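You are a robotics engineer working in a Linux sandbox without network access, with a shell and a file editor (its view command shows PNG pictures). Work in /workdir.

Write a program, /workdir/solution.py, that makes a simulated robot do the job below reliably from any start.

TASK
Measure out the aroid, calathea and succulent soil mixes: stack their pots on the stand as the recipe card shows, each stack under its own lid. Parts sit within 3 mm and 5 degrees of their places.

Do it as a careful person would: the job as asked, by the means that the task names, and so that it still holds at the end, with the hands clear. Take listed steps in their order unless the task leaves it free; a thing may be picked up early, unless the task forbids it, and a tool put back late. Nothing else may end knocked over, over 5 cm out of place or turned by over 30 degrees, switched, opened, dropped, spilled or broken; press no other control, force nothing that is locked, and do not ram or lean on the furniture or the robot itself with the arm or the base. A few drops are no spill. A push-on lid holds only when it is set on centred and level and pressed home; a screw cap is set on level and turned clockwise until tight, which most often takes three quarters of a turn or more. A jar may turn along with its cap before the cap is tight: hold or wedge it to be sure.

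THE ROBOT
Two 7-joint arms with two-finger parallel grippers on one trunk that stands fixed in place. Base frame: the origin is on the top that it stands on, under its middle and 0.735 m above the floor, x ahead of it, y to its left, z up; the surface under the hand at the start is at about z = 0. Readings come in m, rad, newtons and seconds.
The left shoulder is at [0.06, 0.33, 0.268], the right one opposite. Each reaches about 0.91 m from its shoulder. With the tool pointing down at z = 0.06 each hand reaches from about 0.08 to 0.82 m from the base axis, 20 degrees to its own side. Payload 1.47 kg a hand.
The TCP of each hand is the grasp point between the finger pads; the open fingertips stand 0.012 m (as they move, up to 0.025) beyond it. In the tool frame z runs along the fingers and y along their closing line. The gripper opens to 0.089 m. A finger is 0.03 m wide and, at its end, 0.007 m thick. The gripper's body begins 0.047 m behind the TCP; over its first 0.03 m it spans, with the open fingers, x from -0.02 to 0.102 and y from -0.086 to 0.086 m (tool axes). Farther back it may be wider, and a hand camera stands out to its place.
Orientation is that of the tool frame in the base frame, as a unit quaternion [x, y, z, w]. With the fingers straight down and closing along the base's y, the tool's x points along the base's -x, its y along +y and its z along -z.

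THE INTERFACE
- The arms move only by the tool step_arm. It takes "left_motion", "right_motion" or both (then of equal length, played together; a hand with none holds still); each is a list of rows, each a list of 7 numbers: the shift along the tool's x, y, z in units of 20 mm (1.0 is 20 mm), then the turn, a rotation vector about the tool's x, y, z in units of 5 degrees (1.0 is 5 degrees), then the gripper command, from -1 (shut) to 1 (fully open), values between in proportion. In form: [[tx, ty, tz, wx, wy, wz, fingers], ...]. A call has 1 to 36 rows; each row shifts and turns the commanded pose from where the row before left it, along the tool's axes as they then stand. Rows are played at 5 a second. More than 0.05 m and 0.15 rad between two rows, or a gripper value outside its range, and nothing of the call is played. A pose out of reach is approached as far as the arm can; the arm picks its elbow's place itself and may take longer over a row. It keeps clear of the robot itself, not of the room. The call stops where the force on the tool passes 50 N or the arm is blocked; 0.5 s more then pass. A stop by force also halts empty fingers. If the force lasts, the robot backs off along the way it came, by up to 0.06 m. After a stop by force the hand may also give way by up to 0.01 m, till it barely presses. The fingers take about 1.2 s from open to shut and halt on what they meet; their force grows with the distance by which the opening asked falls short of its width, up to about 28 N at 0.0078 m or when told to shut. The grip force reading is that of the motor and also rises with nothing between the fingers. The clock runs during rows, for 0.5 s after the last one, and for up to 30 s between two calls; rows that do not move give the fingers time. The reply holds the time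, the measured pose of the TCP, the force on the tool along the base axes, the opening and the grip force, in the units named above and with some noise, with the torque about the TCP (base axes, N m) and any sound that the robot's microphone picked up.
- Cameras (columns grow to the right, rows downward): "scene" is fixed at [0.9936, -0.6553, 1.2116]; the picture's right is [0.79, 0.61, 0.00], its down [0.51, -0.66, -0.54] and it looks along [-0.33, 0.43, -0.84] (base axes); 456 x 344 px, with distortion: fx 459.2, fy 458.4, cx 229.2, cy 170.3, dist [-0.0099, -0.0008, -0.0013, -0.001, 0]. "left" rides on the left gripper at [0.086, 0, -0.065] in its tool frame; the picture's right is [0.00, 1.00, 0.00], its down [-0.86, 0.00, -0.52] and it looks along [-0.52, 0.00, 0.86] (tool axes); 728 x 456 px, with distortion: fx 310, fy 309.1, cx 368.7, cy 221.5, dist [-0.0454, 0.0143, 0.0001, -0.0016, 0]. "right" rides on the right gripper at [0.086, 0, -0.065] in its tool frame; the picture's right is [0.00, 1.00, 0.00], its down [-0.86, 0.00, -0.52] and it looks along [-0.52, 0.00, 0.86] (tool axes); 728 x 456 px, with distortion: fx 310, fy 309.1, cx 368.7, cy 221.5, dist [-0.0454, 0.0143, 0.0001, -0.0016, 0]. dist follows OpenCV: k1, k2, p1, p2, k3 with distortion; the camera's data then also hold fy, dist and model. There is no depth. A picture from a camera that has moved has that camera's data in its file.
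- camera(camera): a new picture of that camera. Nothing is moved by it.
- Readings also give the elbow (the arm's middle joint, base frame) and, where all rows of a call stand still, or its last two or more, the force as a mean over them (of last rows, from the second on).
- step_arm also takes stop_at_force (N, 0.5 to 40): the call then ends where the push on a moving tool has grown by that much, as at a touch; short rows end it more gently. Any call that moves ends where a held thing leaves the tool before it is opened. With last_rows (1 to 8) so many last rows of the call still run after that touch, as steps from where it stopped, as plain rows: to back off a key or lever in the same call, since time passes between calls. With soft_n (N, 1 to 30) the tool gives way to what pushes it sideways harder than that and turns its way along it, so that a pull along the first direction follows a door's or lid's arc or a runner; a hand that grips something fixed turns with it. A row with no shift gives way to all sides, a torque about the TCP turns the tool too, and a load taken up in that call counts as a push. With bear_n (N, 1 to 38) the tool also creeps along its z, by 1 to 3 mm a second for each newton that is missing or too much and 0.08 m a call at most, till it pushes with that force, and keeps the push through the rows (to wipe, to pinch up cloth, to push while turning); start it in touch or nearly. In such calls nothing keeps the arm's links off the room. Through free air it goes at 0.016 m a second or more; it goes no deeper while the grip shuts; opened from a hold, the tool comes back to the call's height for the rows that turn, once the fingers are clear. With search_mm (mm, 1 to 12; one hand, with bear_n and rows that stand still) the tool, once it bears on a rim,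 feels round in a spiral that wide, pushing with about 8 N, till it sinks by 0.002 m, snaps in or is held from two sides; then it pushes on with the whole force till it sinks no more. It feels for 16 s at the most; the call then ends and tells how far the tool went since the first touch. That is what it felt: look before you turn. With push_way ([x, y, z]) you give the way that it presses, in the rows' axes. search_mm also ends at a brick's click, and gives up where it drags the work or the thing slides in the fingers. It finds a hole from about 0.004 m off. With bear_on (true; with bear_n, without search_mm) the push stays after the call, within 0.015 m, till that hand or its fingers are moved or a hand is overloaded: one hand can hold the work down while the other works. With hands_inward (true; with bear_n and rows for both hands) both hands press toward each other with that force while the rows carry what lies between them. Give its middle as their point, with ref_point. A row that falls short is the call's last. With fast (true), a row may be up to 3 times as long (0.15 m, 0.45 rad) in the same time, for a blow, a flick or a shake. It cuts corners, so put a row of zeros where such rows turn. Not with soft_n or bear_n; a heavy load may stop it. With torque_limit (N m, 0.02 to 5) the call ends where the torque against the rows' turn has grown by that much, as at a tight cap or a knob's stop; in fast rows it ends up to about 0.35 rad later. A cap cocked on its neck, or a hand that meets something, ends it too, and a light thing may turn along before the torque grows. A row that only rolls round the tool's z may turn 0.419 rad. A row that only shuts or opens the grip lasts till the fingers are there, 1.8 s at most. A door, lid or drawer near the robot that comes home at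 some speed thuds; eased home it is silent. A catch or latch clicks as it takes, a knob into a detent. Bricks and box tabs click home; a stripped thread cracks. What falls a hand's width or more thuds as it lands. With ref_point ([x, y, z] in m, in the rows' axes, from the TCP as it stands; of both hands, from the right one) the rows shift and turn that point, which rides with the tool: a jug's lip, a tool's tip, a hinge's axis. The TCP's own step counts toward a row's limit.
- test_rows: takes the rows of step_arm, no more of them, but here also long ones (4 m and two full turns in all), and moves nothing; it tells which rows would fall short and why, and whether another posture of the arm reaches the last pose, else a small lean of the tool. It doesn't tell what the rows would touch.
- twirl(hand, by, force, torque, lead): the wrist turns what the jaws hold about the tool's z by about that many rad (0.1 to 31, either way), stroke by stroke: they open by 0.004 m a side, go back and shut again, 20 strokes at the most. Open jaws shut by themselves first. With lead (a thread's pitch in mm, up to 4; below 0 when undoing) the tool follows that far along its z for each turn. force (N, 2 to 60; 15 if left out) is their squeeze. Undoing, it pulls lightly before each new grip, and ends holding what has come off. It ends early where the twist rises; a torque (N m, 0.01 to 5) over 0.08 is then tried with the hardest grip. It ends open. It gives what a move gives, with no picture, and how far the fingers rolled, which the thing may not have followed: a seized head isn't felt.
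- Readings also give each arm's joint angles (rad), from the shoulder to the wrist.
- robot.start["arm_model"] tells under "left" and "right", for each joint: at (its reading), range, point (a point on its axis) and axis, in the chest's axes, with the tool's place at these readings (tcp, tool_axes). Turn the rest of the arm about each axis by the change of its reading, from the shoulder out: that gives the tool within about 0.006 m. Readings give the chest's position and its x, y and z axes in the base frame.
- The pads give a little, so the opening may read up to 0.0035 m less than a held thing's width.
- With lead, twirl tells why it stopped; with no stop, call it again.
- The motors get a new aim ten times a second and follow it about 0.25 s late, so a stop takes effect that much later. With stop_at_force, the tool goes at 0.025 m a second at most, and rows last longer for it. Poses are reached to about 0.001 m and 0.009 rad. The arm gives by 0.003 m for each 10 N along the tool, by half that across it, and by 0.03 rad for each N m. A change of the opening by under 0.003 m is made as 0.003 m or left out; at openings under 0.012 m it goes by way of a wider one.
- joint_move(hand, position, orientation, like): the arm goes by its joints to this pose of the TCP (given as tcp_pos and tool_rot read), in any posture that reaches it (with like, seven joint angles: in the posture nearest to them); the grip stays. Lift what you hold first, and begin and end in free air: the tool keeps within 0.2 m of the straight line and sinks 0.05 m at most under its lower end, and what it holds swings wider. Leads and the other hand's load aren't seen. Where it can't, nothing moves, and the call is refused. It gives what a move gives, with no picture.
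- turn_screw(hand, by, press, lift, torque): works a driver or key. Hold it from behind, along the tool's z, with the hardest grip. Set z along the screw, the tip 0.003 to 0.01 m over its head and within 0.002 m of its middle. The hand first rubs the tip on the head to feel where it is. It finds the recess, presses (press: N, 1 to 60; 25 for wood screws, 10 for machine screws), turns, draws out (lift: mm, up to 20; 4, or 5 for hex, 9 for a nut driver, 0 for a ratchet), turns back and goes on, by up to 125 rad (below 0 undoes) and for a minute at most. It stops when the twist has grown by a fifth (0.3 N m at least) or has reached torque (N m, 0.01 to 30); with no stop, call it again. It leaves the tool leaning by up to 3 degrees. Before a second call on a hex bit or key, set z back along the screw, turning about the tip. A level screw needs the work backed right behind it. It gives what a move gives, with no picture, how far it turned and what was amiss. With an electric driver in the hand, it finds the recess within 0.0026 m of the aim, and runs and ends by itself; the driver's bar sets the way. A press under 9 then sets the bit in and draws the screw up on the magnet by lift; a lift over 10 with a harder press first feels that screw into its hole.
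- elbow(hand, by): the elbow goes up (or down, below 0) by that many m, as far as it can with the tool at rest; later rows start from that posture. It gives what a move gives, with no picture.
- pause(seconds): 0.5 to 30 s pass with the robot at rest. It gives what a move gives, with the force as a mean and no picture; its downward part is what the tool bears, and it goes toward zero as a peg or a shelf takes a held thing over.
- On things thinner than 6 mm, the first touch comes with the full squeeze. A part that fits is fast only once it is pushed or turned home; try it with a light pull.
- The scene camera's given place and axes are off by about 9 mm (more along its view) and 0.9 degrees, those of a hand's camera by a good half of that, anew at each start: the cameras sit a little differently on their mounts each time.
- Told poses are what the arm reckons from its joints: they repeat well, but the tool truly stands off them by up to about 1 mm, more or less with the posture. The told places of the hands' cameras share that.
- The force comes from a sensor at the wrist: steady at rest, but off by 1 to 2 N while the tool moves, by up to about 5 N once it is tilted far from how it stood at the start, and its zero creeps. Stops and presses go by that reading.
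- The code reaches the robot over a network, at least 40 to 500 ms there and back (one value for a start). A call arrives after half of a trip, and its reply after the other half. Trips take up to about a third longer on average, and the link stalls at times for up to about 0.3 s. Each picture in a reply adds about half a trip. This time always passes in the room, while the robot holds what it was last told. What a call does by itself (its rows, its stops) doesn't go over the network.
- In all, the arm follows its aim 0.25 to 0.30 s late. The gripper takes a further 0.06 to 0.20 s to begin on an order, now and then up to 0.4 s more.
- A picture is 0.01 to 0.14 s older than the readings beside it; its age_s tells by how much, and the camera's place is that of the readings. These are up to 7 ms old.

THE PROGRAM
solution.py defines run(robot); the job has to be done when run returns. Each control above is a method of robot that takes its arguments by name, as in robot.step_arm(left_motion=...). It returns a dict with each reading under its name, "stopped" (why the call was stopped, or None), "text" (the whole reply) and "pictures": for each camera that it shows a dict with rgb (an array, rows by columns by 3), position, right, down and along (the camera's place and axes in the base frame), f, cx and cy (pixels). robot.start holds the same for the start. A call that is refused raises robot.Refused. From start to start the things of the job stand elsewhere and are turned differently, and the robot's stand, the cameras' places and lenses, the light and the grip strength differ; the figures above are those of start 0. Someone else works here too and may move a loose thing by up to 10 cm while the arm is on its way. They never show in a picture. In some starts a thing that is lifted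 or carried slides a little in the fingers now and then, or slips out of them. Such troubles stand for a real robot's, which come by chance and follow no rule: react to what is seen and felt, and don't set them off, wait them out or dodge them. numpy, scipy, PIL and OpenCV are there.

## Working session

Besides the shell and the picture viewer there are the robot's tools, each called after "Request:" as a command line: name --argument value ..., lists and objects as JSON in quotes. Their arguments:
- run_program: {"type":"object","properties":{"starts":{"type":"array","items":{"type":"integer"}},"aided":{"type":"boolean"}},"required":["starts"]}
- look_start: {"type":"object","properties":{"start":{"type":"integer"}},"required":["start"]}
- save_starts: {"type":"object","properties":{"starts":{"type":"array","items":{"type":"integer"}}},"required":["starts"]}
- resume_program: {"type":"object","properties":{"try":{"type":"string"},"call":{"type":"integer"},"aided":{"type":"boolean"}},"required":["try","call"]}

Start 0 reads:
time_s: 0.0
left_tcp_pos: [0.372, 0.1223, 0.3082]
left_tool_rot: [0.0, 1.0, 0.0, 0.0]
left_force: [0.0, 0.0, 0.0]
left_wrist_torque: [0.0, 0.0, 0.0]
left_opening: 0.0888
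left_finger_force: 0.0
left_joint angles: [1.065, -0.389, -0.398, 2.162, -0.15, 1.344, -2.414]
left_elbow: [0.0458, 0.3979, 0.558]
right_tcp_pos: [0.3614, -0.2895, 0.3534]
right_tool_rot: [0.0, 1.0, 0.001, 0.001]
right_force: [0.0, 0.0, 0.0]
right_wrist_torque: [0.0, 0.0, 0.0]
right_opening: 0.0888
right_finger_force: 0.1
right_joint angles: [1.271, -0.881, -0.674, 2.171, -0.506, 1.707, -2.417]
right_elbow: [0.0321, -0.5312, 0.486]
chest position: [-0.0001, 0.0, 0.2679]
chest axes: [[1.0, -0.0002, 0.0], [0.0002, 1.0, 0.0], [0.0, 0.0, 1.0]]
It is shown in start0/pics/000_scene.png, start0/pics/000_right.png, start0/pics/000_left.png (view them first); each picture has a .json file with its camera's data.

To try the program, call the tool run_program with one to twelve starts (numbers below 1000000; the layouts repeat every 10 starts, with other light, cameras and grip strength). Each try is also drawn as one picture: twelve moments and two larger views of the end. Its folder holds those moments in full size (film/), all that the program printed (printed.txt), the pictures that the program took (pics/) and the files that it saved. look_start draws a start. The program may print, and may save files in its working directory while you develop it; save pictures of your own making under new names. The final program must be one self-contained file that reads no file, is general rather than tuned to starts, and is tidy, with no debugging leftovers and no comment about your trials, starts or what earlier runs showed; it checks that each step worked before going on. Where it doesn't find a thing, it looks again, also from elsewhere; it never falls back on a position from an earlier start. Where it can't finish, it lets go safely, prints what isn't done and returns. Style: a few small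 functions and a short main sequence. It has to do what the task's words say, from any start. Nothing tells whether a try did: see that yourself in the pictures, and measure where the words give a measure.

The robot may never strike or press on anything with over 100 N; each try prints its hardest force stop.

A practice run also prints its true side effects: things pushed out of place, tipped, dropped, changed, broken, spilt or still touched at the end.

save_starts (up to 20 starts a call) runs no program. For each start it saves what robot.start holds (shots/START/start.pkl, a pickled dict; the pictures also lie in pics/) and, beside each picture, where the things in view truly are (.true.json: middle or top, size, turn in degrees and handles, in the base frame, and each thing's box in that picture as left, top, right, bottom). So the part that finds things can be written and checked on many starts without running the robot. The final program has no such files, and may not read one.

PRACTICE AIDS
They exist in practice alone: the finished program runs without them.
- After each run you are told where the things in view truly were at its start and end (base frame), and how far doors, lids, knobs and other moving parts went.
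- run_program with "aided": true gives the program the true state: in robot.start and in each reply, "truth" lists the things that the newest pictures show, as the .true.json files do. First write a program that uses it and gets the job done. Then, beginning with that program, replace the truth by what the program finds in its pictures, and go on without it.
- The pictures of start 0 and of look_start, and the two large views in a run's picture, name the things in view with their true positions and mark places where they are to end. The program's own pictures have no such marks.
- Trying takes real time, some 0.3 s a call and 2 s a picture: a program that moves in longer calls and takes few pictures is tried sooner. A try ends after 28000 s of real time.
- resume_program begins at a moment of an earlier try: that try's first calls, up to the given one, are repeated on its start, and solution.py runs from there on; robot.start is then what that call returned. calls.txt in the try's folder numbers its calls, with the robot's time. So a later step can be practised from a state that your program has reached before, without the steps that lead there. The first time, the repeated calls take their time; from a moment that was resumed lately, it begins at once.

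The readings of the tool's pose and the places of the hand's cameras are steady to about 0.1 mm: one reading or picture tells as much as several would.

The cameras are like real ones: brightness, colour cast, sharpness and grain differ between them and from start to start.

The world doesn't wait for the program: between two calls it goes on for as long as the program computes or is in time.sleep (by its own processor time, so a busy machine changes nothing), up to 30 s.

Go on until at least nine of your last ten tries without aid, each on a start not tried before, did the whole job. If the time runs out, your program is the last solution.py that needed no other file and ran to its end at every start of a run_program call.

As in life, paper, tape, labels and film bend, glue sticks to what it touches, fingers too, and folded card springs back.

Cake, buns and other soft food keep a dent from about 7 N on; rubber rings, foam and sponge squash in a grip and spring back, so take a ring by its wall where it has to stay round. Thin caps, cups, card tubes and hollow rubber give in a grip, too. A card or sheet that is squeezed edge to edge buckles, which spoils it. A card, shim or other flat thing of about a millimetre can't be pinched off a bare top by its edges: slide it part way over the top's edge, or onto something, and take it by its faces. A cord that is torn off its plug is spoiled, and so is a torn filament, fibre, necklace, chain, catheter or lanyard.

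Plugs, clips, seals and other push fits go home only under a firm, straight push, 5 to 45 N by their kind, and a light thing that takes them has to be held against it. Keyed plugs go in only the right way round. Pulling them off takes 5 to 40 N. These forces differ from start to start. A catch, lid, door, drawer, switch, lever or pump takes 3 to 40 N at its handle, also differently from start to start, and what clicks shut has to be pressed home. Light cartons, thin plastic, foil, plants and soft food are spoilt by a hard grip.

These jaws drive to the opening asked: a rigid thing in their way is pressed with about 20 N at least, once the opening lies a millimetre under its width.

```bash
cd /workdir; ls -laR . | head -50; cat start0/pics/*.json
```

```text
.:
total 16
drwxr-xr-x  4 agent agent 4096 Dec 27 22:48 .
drwxr-xr-x 22 root  root  4096 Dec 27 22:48 ..
drwxr-xr-x  2 agent agent 4096 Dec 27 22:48 pics
drwxr-xr-x  3 agent agent 4096 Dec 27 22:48 start0

./pics:
total 8
drwxr-xr-x 2 agent agent 4096 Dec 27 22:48 .
drwxr-xr-x 4 agent agent 4096 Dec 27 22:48 ..

./start0:
total 12
drwxr-xr-x 3 agent agent 4096 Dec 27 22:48 .
drwxr-xr-x 4 agent agent 4096 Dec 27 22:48 ..
drwxr-xr-x 2 agent agent 4096 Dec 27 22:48 pics

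./start0/pics:
total 1184
drwxr-xr-x 2 agent agent   4096 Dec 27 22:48 .
drwxr-xr-x 3 agent agent   4096 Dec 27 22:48 ..
-rw-r--r-- 1 agent agent    275 Jan  1  1970 000_left.json
-rw-r--r-- 1 agent agent 456237 Jan  1  1970 000_left.png
-rw-r--r-- 1 agent agent    275 Jan  1  1970 000_right.json
-rw-r--r-- 1 agent agent 464495 Jan  1  1970 000_right.png
-rw-r--r-- 1 agent agent    278 Jan  1  1970 000_scene.json
-rw-r--r-- 1 agent agent 263669 Jan  1  1970 000_scene.png
{"position": [0.2854, 0.123, 0.3728], "right": [-0.0005, 1.0, -0.0021], "down": [0.8556, 0.0015, 0.5177], "along": [0.5177, -0.0015, -0.8556], "f": 310.0, "cx": 368.7, "cy": 221.5, "fy": 309.1, "dist": [-0.0454, 0.0143, 0.0001, -0.0016, 0], "model": "radial", "age_s": 0.123}{"position": [0.2749, -0.2894, 0.4191], "right": [-0.0005, 1.0, 0.0005], "down": [0.8551, 0.0002, 0.5185], "along": [0.5185, 0.0007, -0.8551], "f": 310.0, "cx": 368.7, "cy": 221.5, "fy": 309.1, "dist": [-0.0454, 0.0143, 0.0001, -0.0016, 0], "model": "radial", "age_s": 0.108}{"position": [0.9936, -0.6553, 1.2116], "right": [0.7897, 0.6135, 0.0], "down": [0.5145, -0.6623, -0.5447], "along": [-0.3342, 0.4301, -0.8387], "f": 459.2, "cx": 229.2, "cy": 170.3, "fy": 458.4, "dist": [-0.0099, -0.0008, -0.0013, -0.001, 0], "model": "radial", "age_s": 0.117}
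```

View /workdir/start0/pics/000_scene.png

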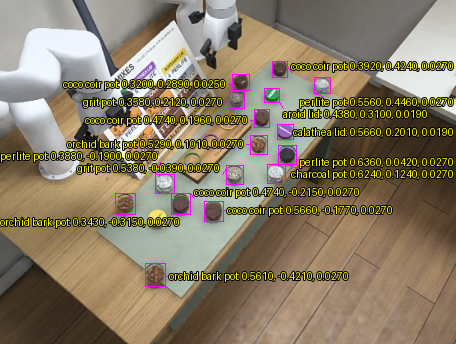

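View /workdir/start0/pics/000_right.png

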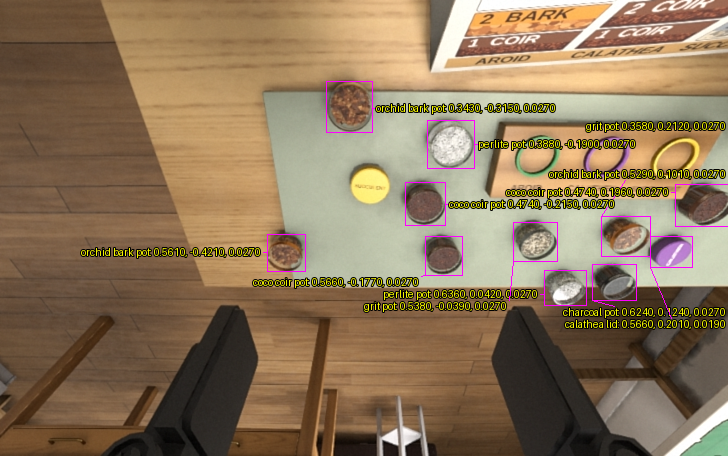

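View /workdir/start0/pics/000_left.png

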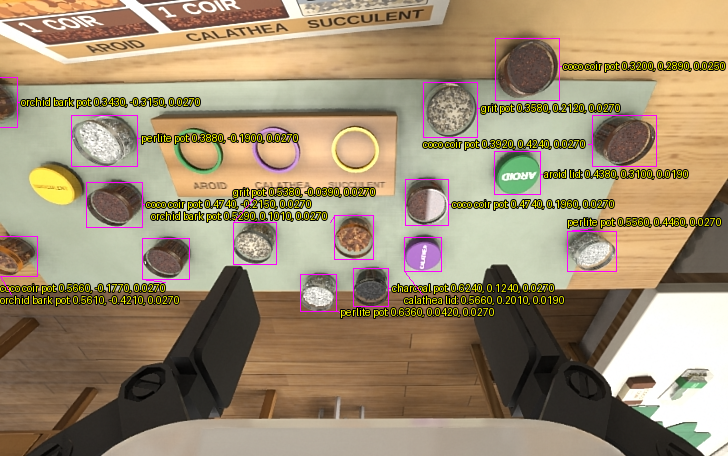

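Request:
save_starts --starts '[0,1,2,3,4,5,6,7,8,9,10,11,12,13,14,15,16,17,18,19]'

```text
shots/0: start.pkl, pics/000_scene.true.json, pics/000_right.true.json, pics/000_left.true.json
shots/1: start.pkl, pics/000_scene.true.json, pics/000_right.true.json, pics/000_left.true.json
shots/2: start.pkl, pics/000_scene.true.json, pics/000_right.true.json, pics/000_left.true.json
shots/3: start.pkl, pics/000_scene.true.json, pics/000_right.true.json, pics/000_left.true.json
shots/4: start.pkl, pics/000_scene.true.json, pics/000_right.true.json, pics/000_left.true.json
shots/5: start.pkl, pics/000_scene.true.json, pics/000_right.true.json, pics/000_left.true.json
shots/6: start.pkl, pics/000_scene.true.json, pics/000_right.true.json, pics/000_left.true.json
shots/7: start.pkl, pics/000_scene.true.json, pics/000_right.true.json, pics/000_left.true.json
shots/8: start.pkl, pics/000_scene.true.json, pics/000_right.true.json, pics/000_left.true.json
shots/9: start.pkl, pics/000_scene.true.json, pics/000_right.true.json, pics/000_left.true.json
shots/10: start.pkl, pics/000_scene.true.json, pics/000_right.true.json, pics/000_left.true.json
shots/11: start.pkl, pics/000_scene.true.json, pics/000_right.true.json, pics/000_left.true.json
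shots/12: start.pkl, pics/000_scene.true.json, pics/000_right.true.json, pics/000_left.true.json
shots/13: start.pkl, pics/000_scene.true.json, pics/000_right.true.json, pics/000_left.true.json
shots/14: start.pkl, pics/000_scene.true.json, pics/000_right.true.json, pics/000_left.true.json
shots/15: start.pkl, pics/000_scene.true.json, pics/000_right.true.json, pics/000_left.true.json
shots/16: start.pkl, pics/000_scene.true.json, pics/000_right.true.json, pics/000_left.true.json
shots/17: start.pkl, pics/000_scene.true.json, pics/000_right.true.json, pics/000_left.true.json
shots/18: start.pkl, pics/000_scene.true.json, pics/000_right.true.json, pics/000_left.true.json
shots/19: start.pkl, pics/000_scene.true.json, pics/000_right.true.json, pics/000_left.true.json
```

```bash
cd /workdir; ls -R shots | head -40; nproc; free -g; python3 -c "import cv2,scipy,numpy,sys;print(cv2.__version__,scipy.__version__,numpy.__version__,sys.version)"; pip list 2>/dev/null
```

```text
shots:
0
1
10
11
12
13
14
15
16
17
18
19
2
3
4
5
6
7
8
9

shots/0:
pics
start.pkl

shots/0/pics:
000_left.json
000_left.png
000_left.true.json
000_right.json
000_right.png
000_right.true.json
000_scene.json
000_scene.png
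000_scene.true.json

shots/1:
pics
start.pkl
2
               total        used        free      shared  buff/cache   available
Mem:               3           0           3           0           0           3
Swap:              0           0           0
4.12.0 1.16.1 2.3.5 3.13.15 (main, Aug  5 2026, 12:25:43) [GCC 15.3.0]
```

```bash
cd /workdir; cat shots/0/pics/000_scene.true.json; echo; python3 -c "
import pickle
d=pickle.load(open('shots/0/start.pkl','rb'))
for k,v in d.items():
    if k=='pictures':
        for c,p in v.items():
            print(c,{a:(b.shape if hasattr(b,'shape') else b) for a,b in p.items()})
    else: print(k,v)
"
```

```text
{"time_s": 0.0, "things": [{"name": "coco coir pot", "centre": [0.566, -0.177, 0.027], "size": [0.052, 0.052, 0.036], "yaw": -103.0, "tilt": 0, "foot_top_z": [0.009, 0.045], "box": [204, 201, 223, 221]}, {"name": "orchid bark pot", "centre": [0.529, 0.101, 0.027], "size": [0.052, 0.052, 0.036], "yaw": -161.0, "tilt": 0, "foot_top_z": [0.009, 0.045], "box": [250, 135, 267, 154]}, {"name": "perlite pot", "centre": [0.556, 0.446, 0.027], "size": [0.052, 0.052, 0.036], "yaw": -2.0, "tilt": 0, "foot_top_z": [0.009, 0.045], "box": [314, 77, 330, 93]}, {"name": "orchid bark pot", "centre": [0.561, -0.421, 0.027], "size": [0.052, 0.052, 0.036], "yaw": 147.0, "tilt": 0, "foot_top_z": [0.009, 0.045], "box": [145, 263, 165, 286]}, {"name": "charcoal pot", "centre": [0.624, 0.124, 0.027], "size": [0.052, 0.052, 0.036], "yaw": -23.0, "tilt": 0, "foot_top_z": [0.009, 0.045], "box": [278, 145, 296, 164]}, {"name": "aroid lid", "centre": [0.438, 0.31, 0.019], "size": [0.053, 0.053, 0.02], "yaw": -87.0, "tilt": 0, "foot_top_z": [0.009, 0.029], "box": [264, 88, 279, 102]}, {"name": "coco coir pot", "centre": [0.474, -0.215, 0.027], "size":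 [0.052, 0.052, 0.036], "yaw": -104.0, "tilt": 0, "foot_top_z": [0.009, 0.045], "box": [171, 193, 190, 214]}, {"name": "coco coir pot", "centre": [0.392, 0.424, 0.027], "size": [0.052, 0.052, 0.036], "yaw": -96.0, "tilt": 0, "foot_top_z": [0.009, 0.045], "box": [272, 61, 287, 77]}, {"name": "orchid bark pot", "centre": [0.343, -0.315, 0.027], "size": [0.052, 0.052, 0.036], "yaw": -92.0, "tilt": 0, "foot_top_z": [0.009, 0.045], "box": [115, 193, 135, 214]}, {"name": "coco coir pot", "centre": [0.474, 0.196, 0.027], "size": [0.052, 0.052, 0.036], "yaw": 177.0, "tilt": 0, "foot_top_z": [0.009, 0.045], "box": [254, 109, 269, 127]}, {"name": "perlite pot", "centre": [0.636, 0.042, 0.027], "size": [0.052, 0.052, 0.036], "yaw": -20.0, "tilt": 0, "foot_top_z": [0.009, 0.045], "box": [267, 164, 285, 183]}, {"name": "calathea lid", "centre": [0.566, 0.201, 0.019], "size": [0.053, 0.053, 0.02], "yaw": 178.0, "tilt": 0, "foot_top_z": [0.009, 0.029], "box": [277, 124, 293, 139]}, {"name": "grit pot", "centre": [0.358, 0.212, 0.027], "size": [0.052, 0.052, 0.036], "yaw": -92.0, "tilt": 0, "foot_top_z": [0.009, 0.045], "box": [229, 91, 244, 108]}, {"name": "coco coir pot", "centre": [0.32, 0.289, 0.025], "size": [0.052, 0.052, 0.036], "yaw": 104.0, "tilt": 22, "foot_top_z": [-0.004, 0.054], "box": [232, 74, 249, 90]}, {"name": "grit pot", "centre": [0.538, -0.039, 0.027], "size": [0.052, 0.052, 0.036], "yaw": 153.0, "tilt": 0, "foot_top_z": [0.009, 0.045], "box": [226, 165, 243, 184]}, {"name": "perlite pot", "centre": [0.388, -0.19, 0.027], "size": [0.052, 0.052, 0.036], "yaw": -59.0, "tilt": 0, "foot_top_z": [0.009, 0.045], "box": [155, 174, 174, 193]}]}
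stopped None
text time_s: 0.0
left_tcp_pos: [0.372, 0.1223, 0.3082]
left_tool_rot: [0.0, 1.0, 0.0, 0.0]
left_force: [0.0, 0.0, 0.0]
left_wrist_torque: [0.0, 0.0, 0.0]
left_opening: 0.0888
left_finger_force: 0.0
left_joint angles: [1.065, -0.389, -0.398, 2.162, -0.15, 1.344, -2.414]
left_elbow: [0.0458, 0.3979, 0.558]
right_tcp_pos: [0.3614, -0.2895, 0.3534]
right_tool_rot: [0.0, 1.0, 0.001, 0.001]
right_force: [0.0, 0.0, 0.0]
right_wrist_torque: [0.0, 0.0, 0.0]
right_opening: 0.0888
right_finger_force: 0.1
right_joint angles: [1.271, -0.881, -0.674, 2.171, -0.506, 1.707, -2.417]
right_elbow: [0.0321, -0.5312, 0.486]
chest position: [-0.0001, 0.0, 0.2679]
chest axes: [[1.0, -0.0002, 0.0], [0.0002, 1.0, 0.0], [0.0, 0.0, 1.0]]
time_s 0.0
left_tcp_pos [0.372, 0.1223, 0.3082]
left_tool_rot [0.0, 1.0, 0.0, 0.0]
left_force [0.0, 0.0, 0.0]
left_wrist_torque [0.0, 0.0, 0.0]
left_opening 0.0888
left_finger_force 0.0
left_joint angles [1.065, -0.389, -0.398, 2.162, -0.15, 1.344, -2.414]
left_elbow [0.0458, 0.3979, 0.558]
right_tcp_pos [0.3614, -0.2895, 0.3534]
right_tool_rot [0.0, 1.0, 0.001, 0.001]
right_force [0.0, 0.0, 0.0]
right_wrist_torque [0.0, 0.0, 0.0]
right_opening 0.0888
right_finger_force 0.1
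right_joint angles [1.271, -0.881, -0.674, 2.171, -0.506, 1.707, -2.417]
right_elbow [0.0321, -0.5312, 0.486]
chest position [-0.0001, 0.0, 0.2679]
chest axes [[1.0, -0.0002, 0.0], [0.0002, 1.0, 0.0], [0.0, 0.0, 1.0]]
scene {'position': (3,), 'right': (3,), 'down': (3,), 'along': (3,), 'f': 459.2, 'cx': 229.2, 'cy': 170.3, 'fy': 458.4, 'dist': (5,), 'model': 'radial', 'age_s': 0.117, 'rgb': (344, 456, 3)}
right {'position': (3,), 'right': (3,), 'down': (3,), 'along': (3,), 'f': 310.0, 'cx': 368.7, 'cy': 221.5, 'fy': 309.1, 'dist': (5,), 'model': 'radial', 'age_s': 0.108, 'rgb': (456, 728, 3)}
left {'position': (3,), 'right': (3,), 'down': (3,), 'along': (3,), 'f': 310.0, 'cx': 368.7, 'cy': 221.5, 'fy': 309.1, 'dist': (5,), 'model': 'radial', 'age_s': 0.123, 'rgb': (456, 728, 3)}
arm_model {'left': {'at': [1.06413, -0.38903, -0.39706, 2.16176, -0.15097, 1.34321, -2.41362], 'range': [[-3.05433, 3.05433], [-2.02458, 2.05949], [-3.05433, 3.05433], [-0.05236, 3.15905], [-3.05433, 3.05433], [-1.65806, 3.10669], [-3.05433, 3.05433]], 'point': [[0.06, 0.33, 0.0], [0.06, 0.33, 0.0], [0.0061, 0.4272, 0.2711], [0.0456, 0.3979, 0.2895], [0.3152, 0.173, 0.2871], [0.3152, 0.173, 0.2871], [0.372, 0.1223, 0.1901]], 'axis': [[0.0, 0.0, -1.0], [0.8744, 0.4852, 0.0], [0.1841, -0.3317, -0.9253], [0.6327, 0.7604, -0.1467], [-0.7272, 0.6485, 0.2251], [0.6656, 0.7463, -0.0002], [-0.0003, 0.0005, 1.0]], 'slides': [False, False, False, False, False, False, False], 'tcp': [0.372, 0.1223, 0.0403], 'tool_axes': [[-1.0, 0.0002, -0.0003], [0.0002, 1.0, -0.0005], [0.0003, -0.0005, -1.0]]}, 'right': {'at': [1.27112, -0.88087, -0.67422, 2.17206, -0.50684, 1.70606, -2.41641], 'range': [[-3.05433, 3.05433], [-2.02458, 2.05949], [-3.05433, 3.05433], [-0.05236, 3.15905], [-3.05433, 3.05433], [-1.65806, 3.10669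], [-3.05433, 3.05433]], 'point': [[0.06, -0.33, 0.0], [0.06, -0.33, 0.0], [-0.0067, -0.5459, 0.1865], [0.0323, -0.5307, 0.2181], [0.3044, -0.3401, 0.3321], [0.3044, -0.3401, 0.3321], [0.3614, -0.2896, 0.2353]], 'axis': [[0.0, 0.0, 1.0], [-0.9554, 0.2953, 0.0], [-0.2278, -0.7369, 0.6364], [-0.629, 0.6103, 0.4815], [0.7418, 0.6566, 0.1369], [-0.6629, 0.7487, 0.0008], [0.0009, 0.0019, -1.0]], 'slides': [False, False, False, False, False, False, False], 'tcp': [0.3615, -0.2893, 0.0855], 'tool_axes': [[-1.0, 0.0005, -0.0009], [0.0005, 1.0, 0.0019], [0.0009, 0.0019, -1.0]]}}
```

```bash
cd /workdir; mkdir -p v; python3 -c "
import cv2,numpy as np
im=cv2.imread('shots/0/pics/000_scene.png')
cv2.imwrite('v/a.png',cv2.resize(im,None,fx=3.4,fy=3.4,interpolation=cv2.INTER_CUBIC))
im=cv2.imread('shots/0/pics/000_left.png')
cv2.imwrite('v/b.png',cv2.resize(im,None,fx=2.2,fy=2.2,interpolation=cv2.INTER_CUBIC))
"
```

```text
(no output)
```

View /workdir/v/a.png

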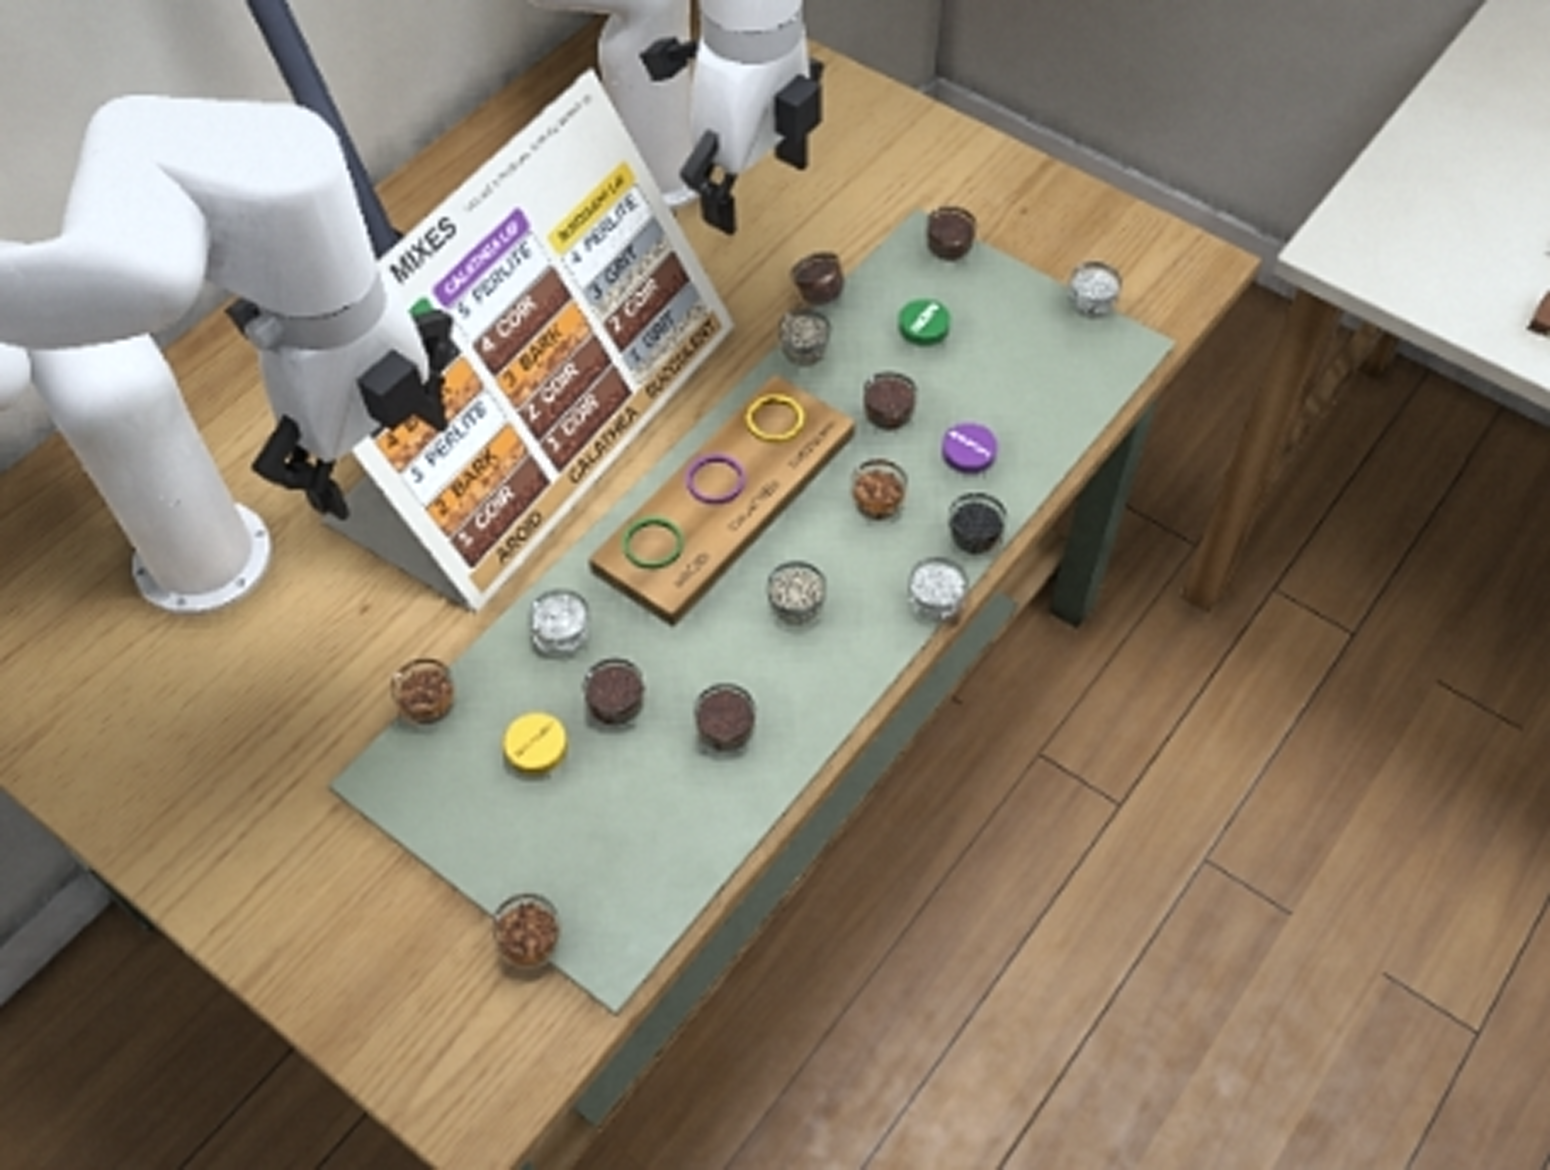

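View /workdir/v/b.png

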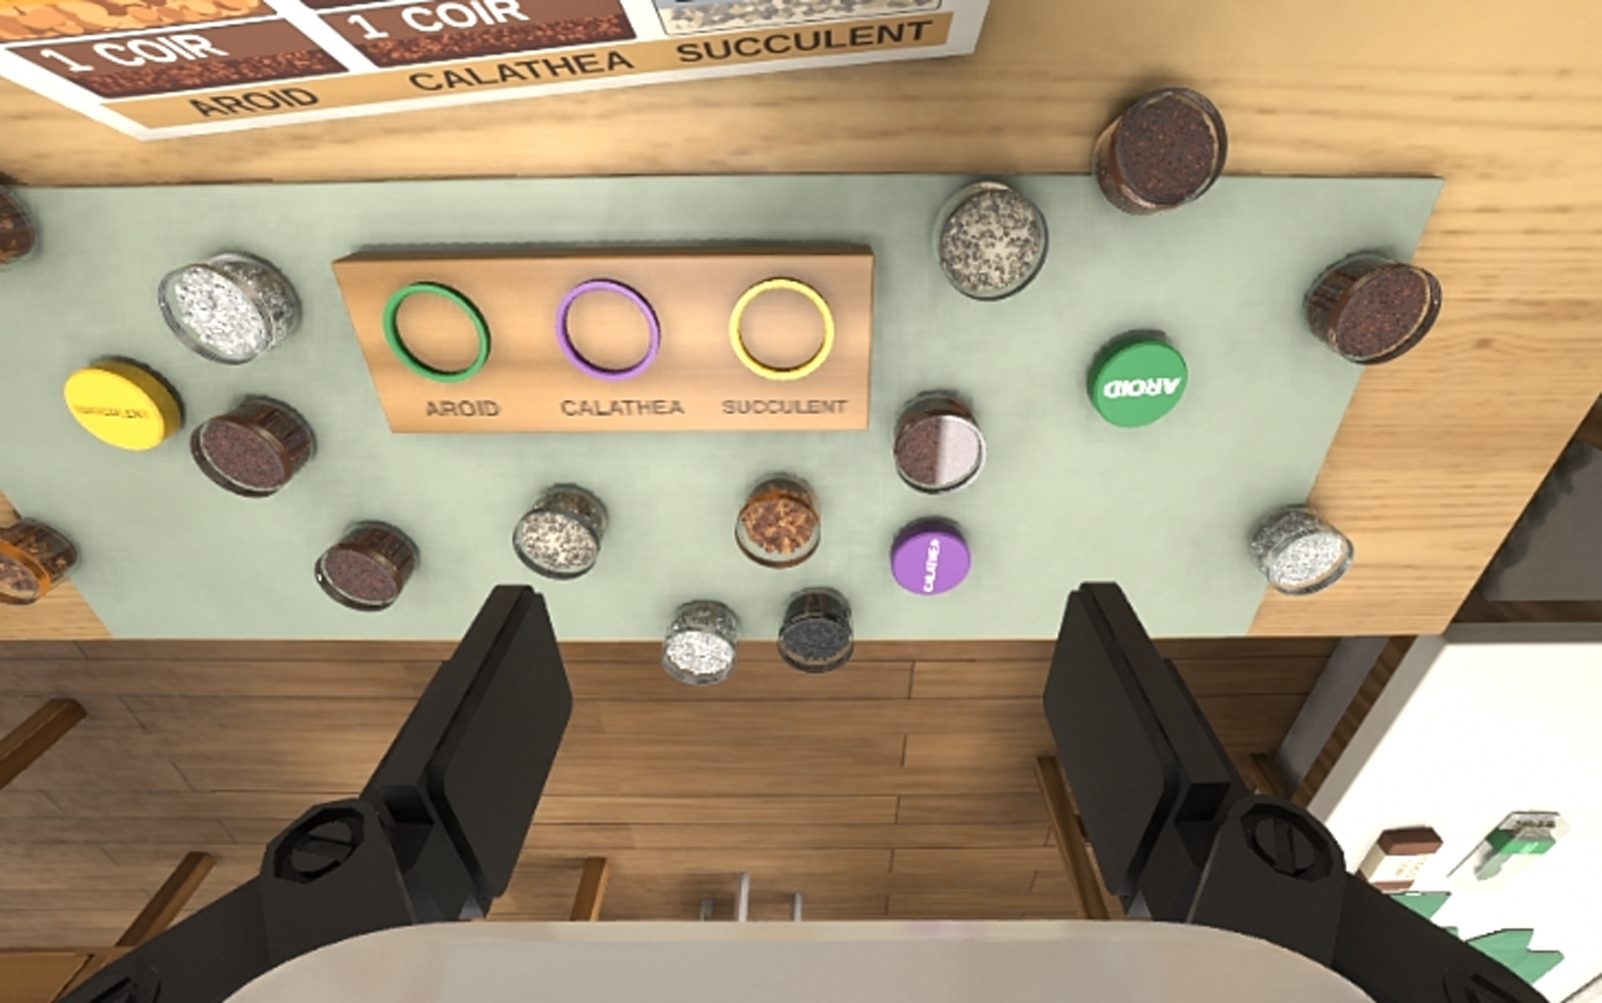

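```bash
cd /workdir; python3 -c "
import cv2,numpy as np
for k in range(0,10,4):
    ims=[cv2.resize(cv2.imread(f'shots/{i}/pics/000_scene.png'),None,fx=2,fy=2,interpolation=cv2.INTER_CUBIC) for i in range(k+1,k+5)]
    cv2.imwrite(f'v/s{k}.png',np.vstack([np.hstack(ims[:2]),np.hstack(ims[2:])]))
"
python3 - <<'E'
import json,glob
for s in range(20):
    th={}
    for c in ['scene','left','right']:
        for t in json.load(open(f'/workdir/shots/{s}/pics/000_{c}.true.json'))['things']:
            th[(t['name'],tuple(t['centre']))]=t
    print('start',s,len(th))
    if s in (0,1,2,3,10,11):
        for k,t in sorted(th.items()): print('  ',t['name'],t['centre'],t['size'],t['yaw'],t['tilt'],t['foot_top_z'])
E
```

```text
start 0 16
   aroid lid [0.438, 0.31, 0.019] [0.053, 0.053, 0.02] -87.0 0 [0.009, 0.029]
   calathea lid [0.566, 0.201, 0.019] [0.053, 0.053, 0.02] 178.0 0 [0.009, 0.029]
   charcoal pot [0.624, 0.124, 0.027] [0.052, 0.052, 0.036] -23.0 0 [0.009, 0.045]
   coco coir pot [0.32, 0.289, 0.025] [0.052, 0.052, 0.036] 104.0 22 [-0.004, 0.054]
   coco coir pot [0.392, 0.424, 0.027] [0.052, 0.052, 0.036] -96.0 0 [0.009, 0.045]
   coco coir pot [0.474, -0.215, 0.027] [0.052, 0.052, 0.036] -104.0 0 [0.009, 0.045]
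   coco coir pot [0.474, 0.196, 0.027] [0.052, 0.052, 0.036] 177.0 0 [0.009, 0.045]
   coco coir pot [0.566, -0.177, 0.027] [0.052, 0.052, 0.036] -103.0 0 [0.009, 0.045]
   grit pot [0.358, 0.212, 0.027] [0.052, 0.052, 0.036] -92.0 0 [0.009, 0.045]
   grit pot [0.538, -0.039, 0.027] [0.052, 0.052, 0.036] 153.0 0 [0.009, 0.045]
   orchid bark pot [0.343, -0.315, 0.027] [0.052, 0.052, 0.036] -92.0 0 [0.009, 0.045]
   orchid bark pot [0.529, 0.101, 0.027] [0.052, 0.052, 0.036] -161.0 0 [0.009, 0.045]
   orchid bark pot [0.561, -0.421, 0.027] [0.052, 0.052, 0.036] 147.0 0 [0.009, 0.045]
   perlite pot [0.388, -0.19, 0.027] [0.052, 0.052, 0.036] -59.0 0 [0.009, 0.045]
   perlite pot [0.556, 0.446, 0.027] [0.052, 0.052, 0.036] -2.0 0 [0.009, 0.045]
   perlite pot [0.636, 0.042, 0.027] [0.052, 0.052, 0.036] -20.0 0 [0.009, 0.045]
start 1 16
   aroid lid [0.36, 0.414, 0.019] [0.053, 0.053, 0.02] -129.0 0 [0.009, 0.029]
   calathea lid [0.634, -0.052, 0.019] [0.053, 0.053, 0.02] -18.0 0 [0.009, 0.029]
   charcoal pot [0.527, 0.086, 0.027] [0.052, 0.052, 0.036] -12.0 0 [0.009, 0.045]
   coco coir pot [0.495, 0.319, 0.027] [0.052, 0.052, 0.036] 90.0 0 [0.009, 0.045]
   coco coir pot [0.527, -0.18, 0.027] [0.052, 0.052, 0.036] -11.0 0 [0.009, 0.045]
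   coco coir pot [0.537, -0.282, 0.027] [0.052, 0.052, 0.036] 9.0 0 [0.009, 0.045]
   coco coir pot [0.62, 0.213, 0.027] [0.052, 0.052, 0.036] 167.0 0 [0.009, 0.045]
   coco coir pot [0.633, 0.086, 0.027] [0.052, 0.052, 0.036] -2.0 0 [0.009, 0.045]
   grit pot [0.382, -0.238, 0.027] [0.052, 0.052, 0.036] -14.0 0 [0.009, 0.045]
   grit pot [0.633, 0.395, 0.027] [0.052, 0.052, 0.036] 35.0 0 [0.009, 0.045]
   orchid bark pot [0.377, 0.321, 0.027] [0.052, 0.052, 0.036] 36.0 0 [0.009, 0.045]
   orchid bark pot [0.596, -0.384, 0.027] [0.052, 0.052, 0.036] 91.0 0 [0.009, 0.045]
   orchid bark pot [0.623, -0.275, 0.027] [0.052, 0.052, 0.036] 24.0 0 [0.009, 0.045]
   perlite pot [0.384, -0.381, 0.027] [0.052, 0.052, 0.036] -139.0 0 [0.009, 0.045]
   perlite pot [0.508, 0.438, 0.027] [0.052, 0.052, 0.036] -36.0 0 [0.009, 0.045]
   perlite pot [0.56, -0.107, 0.027] [0.052, 0.052, 0.036] 89.0 0 [0.009, 0.045]
start 2 16
   aroid lid [0.594, 0.409, 0.019] [0.053, 0.053, 0.02] -2.0 0 [0.009, 0.029]
   calathea lid [0.534, 0.039, 0.019] [0.053, 0.053, 0.02] 104.0 0 [0.009, 0.029]
   charcoal pot [0.635, 0.023, 0.027] [0.052, 0.052, 0.036] 142.0 0 [0.009, 0.045]
   coco coir pot [0.335, 0.354, 0.027] [0.052, 0.052, 0.036] -79.0 0 [0.009, 0.045]
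   coco coir pot [0.352, -0.367, 0.027] [0.052, 0.052, 0.036] -20.0 0 [0.009, 0.045]
   coco coir pot [0.482, 0.464, 0.025] [0.052, 0.052, 0.036] 37.0 23 [-0.006, 0.056]
   coco coir pot [0.527, -0.181, 0.027] [0.052, 0.052, 0.036] 136.0 0 [0.009, 0.045]
   coco coir pot [0.539, 0.128, 0.027] [0.052, 0.052, 0.036] 76.0 0 [0.009, 0.045]
   grit pot [0.514, -0.077, 0.027] [0.052, 0.052, 0.036] -55.0 0 [0.009, 0.045]
   grit pot [0.542, 0.328, 0.027] [0.052, 0.052, 0.036] 123.0 0 [0.009, 0.045]
   orchid bark pot [0.388, -0.28, 0.027] [0.052, 0.052, 0.036] -146.0 0 [0.009, 0.045]
   orchid bark pot [0.466, 0.247, 0.027] [0.052, 0.052, 0.036] -91.0 0 [0.009, 0.045]
   orchid bark pot [0.482, -0.264, 0.027] [0.052, 0.052, 0.036] -64.0 0 [0.009, 0.045]
   perlite pot [0.388, -0.19, 0.027] [0.052, 0.052, 0.036] -59.0 0 [0.009, 0.045]
   perlite pot [0.437, 0.356, 0.027] [0.052, 0.052, 0.036] -129.0 0 [0.009, 0.045]
   perlite pot [0.478, -0.361, 0.027] [0.052, 0.052, 0.036] -9.0 0 [0.009, 0.045]
start 3 16
   aroid lid [0.503, 0.42, 0.019] [0.053, 0.053, 0.02] 17.0 0 [0.009, 0.029]
   calathea lid [0.527, 0.115, 0.019] [0.053, 0.053, 0.02] 65.0 0 [0.009, 0.029]
   charcoal pot [0.629, 0.08, 0.027] [0.052, 0.052, 0.036] 104.0 0 [0.009, 0.045]
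   coco coir pot [0.342, -0.368, 0.027] [0.052, 0.052, 0.036] 7.0 0 [0.009, 0.045]
   coco coir pot [0.357, 0.322, 0.027] [0.052, 0.052, 0.036] 90.0 0 [0.009, 0.045]
   coco coir pot [0.389, 0.22, 0.027] [0.052, 0.052, 0.036] -109.0 0 [0.009, 0.045]
   coco coir pot [0.59, 0.229, 0.027] [0.052, 0.052, 0.036] -170.0 0 [0.009, 0.045]
   coco coir pot [0.635, -0.254, 0.027] [0.052, 0.052, 0.036] 180.0 0 [0.009, 0.045]
   grit pot [0.598, -0.386, 0.027] [0.052, 0.052, 0.036] -163.0 0 [0.009, 0.045]
   grit pot [0.616, 0.401, 0.027] [0.052, 0.052, 0.036] 22.0 0 [0.009, 0.045]
   orchid bark pot [0.374, -0.203, 0.027] [0.052, 0.052, 0.036] -12.0 0 [0.009, 0.045]
   orchid bark pot [0.49, 0.261, 0.027] [0.052, 0.052, 0.036] -30.0 0 [0.009, 0.045]
   orchid bark pot [0.539, -0.274, 0.027] [0.052, 0.052, 0.036] -95.0 0 [0.009, 0.045]
   perlite pot [0.477, -0.174, 0.027] [0.052, 0.052, 0.036] -128.0 0 [0.009, 0.045]
   perlite pot [0.57, -0.109, 0.027] [0.052, 0.052, 0.036] 87.0 0 [0.009, 0.045]
   perlite pot [0.633, 0.311, 0.027] [0.052, 0.052, 0.036] 13.0 0 [0.009, 0.045]
start 4 16
start 5 16
start 6 16
start 7 16
start 8 16
start 9 16
start 10 16
   aroid lid [0.438, 0.31, 0.019] [0.053, 0.053, 0.02] -87.0 0 [0.009, 0.029]
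   calathea lid [0.566, 0.201, 0.019] [0.053, 0.053, 0.02] 178.0 0 [0.009, 0.029]
   charcoal pot [0.624, 0.124, 0.027] [0.052, 0.052, 0.036] -23.0 0 [0.009, 0.045]
   coco coir pot [0.32, 0.289, 0.025] [0.052, 0.052, 0.036] 104.0 22 [-0.004, 0.054]
   coco coir pot [0.392, 0.424, 0.027] [0.052, 0.052, 0.036] -96.0 0 [0.009, 0.045]
   coco coir pot [0.474, -0.215, 0.027] [0.052, 0.052, 0.036] -104.0 0 [0.009, 0.045]
   coco coir pot [0.474, 0.196, 0.027] [0.052, 0.052, 0.036] 177.0 0 [0.009, 0.045]
   coco coir pot [0.566, -0.177, 0.027] [0.052, 0.052, 0.036] -103.0 0 [0.009, 0.045]
   grit pot [0.358, 0.212, 0.027] [0.052, 0.052, 0.036] -92.0 0 [0.009, 0.045]
   grit pot [0.538, -0.039, 0.027] [0.052, 0.052, 0.036] 153.0 0 [0.009, 0.045]
   orchid bark pot [0.343, -0.315, 0.027] [0.052, 0.052, 0.036] -92.0 0 [0.009, 0.045]
   orchid bark pot [0.529, 0.101, 0.027] [0.052, 0.052, 0.036] -161.0 0 [0.009, 0.045]
   orchid bark pot [0.561, -0.421, 0.027] [0.052, 0.052, 0.036] 147.0 0 [0.009, 0.045]
   perlite pot [0.388, -0.19, 0.027] [0.052, 0.052, 0.036] -59.0 0 [0.009, 0.045]
   perlite pot [0.556, 0.446, 0.027] [0.052, 0.052, 0.036] -2.0 0 [0.009, 0.045]
   perlite pot [0.636, 0.042, 0.027] [0.052, 0.052, 0.036] -20.0 0 [0.009, 0.045]
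start 11 16
   aroid lid [0.36, 0.414, 0.019] [0.053, 0.053, 0.02] -129.0 0 [0.009, 0.029]
   calathea lid [0.634, -0.052, 0.019] [0.053, 0.053, 0.02] -18.0 0 [0.009, 0.029]
   charcoal pot [0.527, 0.086, 0.027] [0.052, 0.052, 0.036] -12.0 0 [0.009, 0.045]
   coco coir pot [0.495, 0.319, 0.027] [0.052, 0.052, 0.036] 90.0 0 [0.009, 0.045]
   coco coir pot [0.527, -0.18, 0.027] [0.052, 0.052, 0.036] -11.0 0 [0.009, 0.045]
   coco coir pot [0.537, -0.282, 0.027] [0.052, 0.052, 0.036] 9.0 0 [0.009, 0.045]
   coco coir pot [0.62, 0.213, 0.027] [0.052, 0.052, 0.036] 167.0 0 [0.009, 0.045]
   coco coir pot [0.633, 0.086, 0.027] [0.052, 0.052, 0.036] -2.0 0 [0.009, 0.045]
   grit pot [0.382, -0.238, 0.027] [0.052, 0.052, 0.036] -14.0 0 [0.009, 0.045]
   grit pot [0.633, 0.395, 0.027] [0.052, 0.052, 0.036] 35.0 0 [0.009, 0.045]
   orchid bark pot [0.377, 0.321, 0.027] [0.052, 0.052, 0.036] 36.0 0 [0.009, 0.045]
   orchid bark pot [0.596, -0.384, 0.027] [0.052, 0.052, 0.036] 91.0 0 [0.009, 0.045]
   orchid bark pot [0.623, -0.275, 0.027] [0.052, 0.052, 0.036] 24.0 0 [0.009, 0.045]
   perlite pot [0.384, -0.381, 0.027] [0.052, 0.052, 0.036] -139.0 0 [0.009, 0.045]
   perlite pot [0.508, 0.438, 0.027] [0.052, 0.052, 0.036] -36.0 0 [0.009, 0.045]
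   perlite pot [0.56, -0.107, 0.027] [0.052, 0.052, 0.036] 89.0 0 [0.009, 0.045]
start 12 16
start 13 16
start 14 16
start 15 16
start 16 16
start 17 16
start 18 16
start 19 16
```

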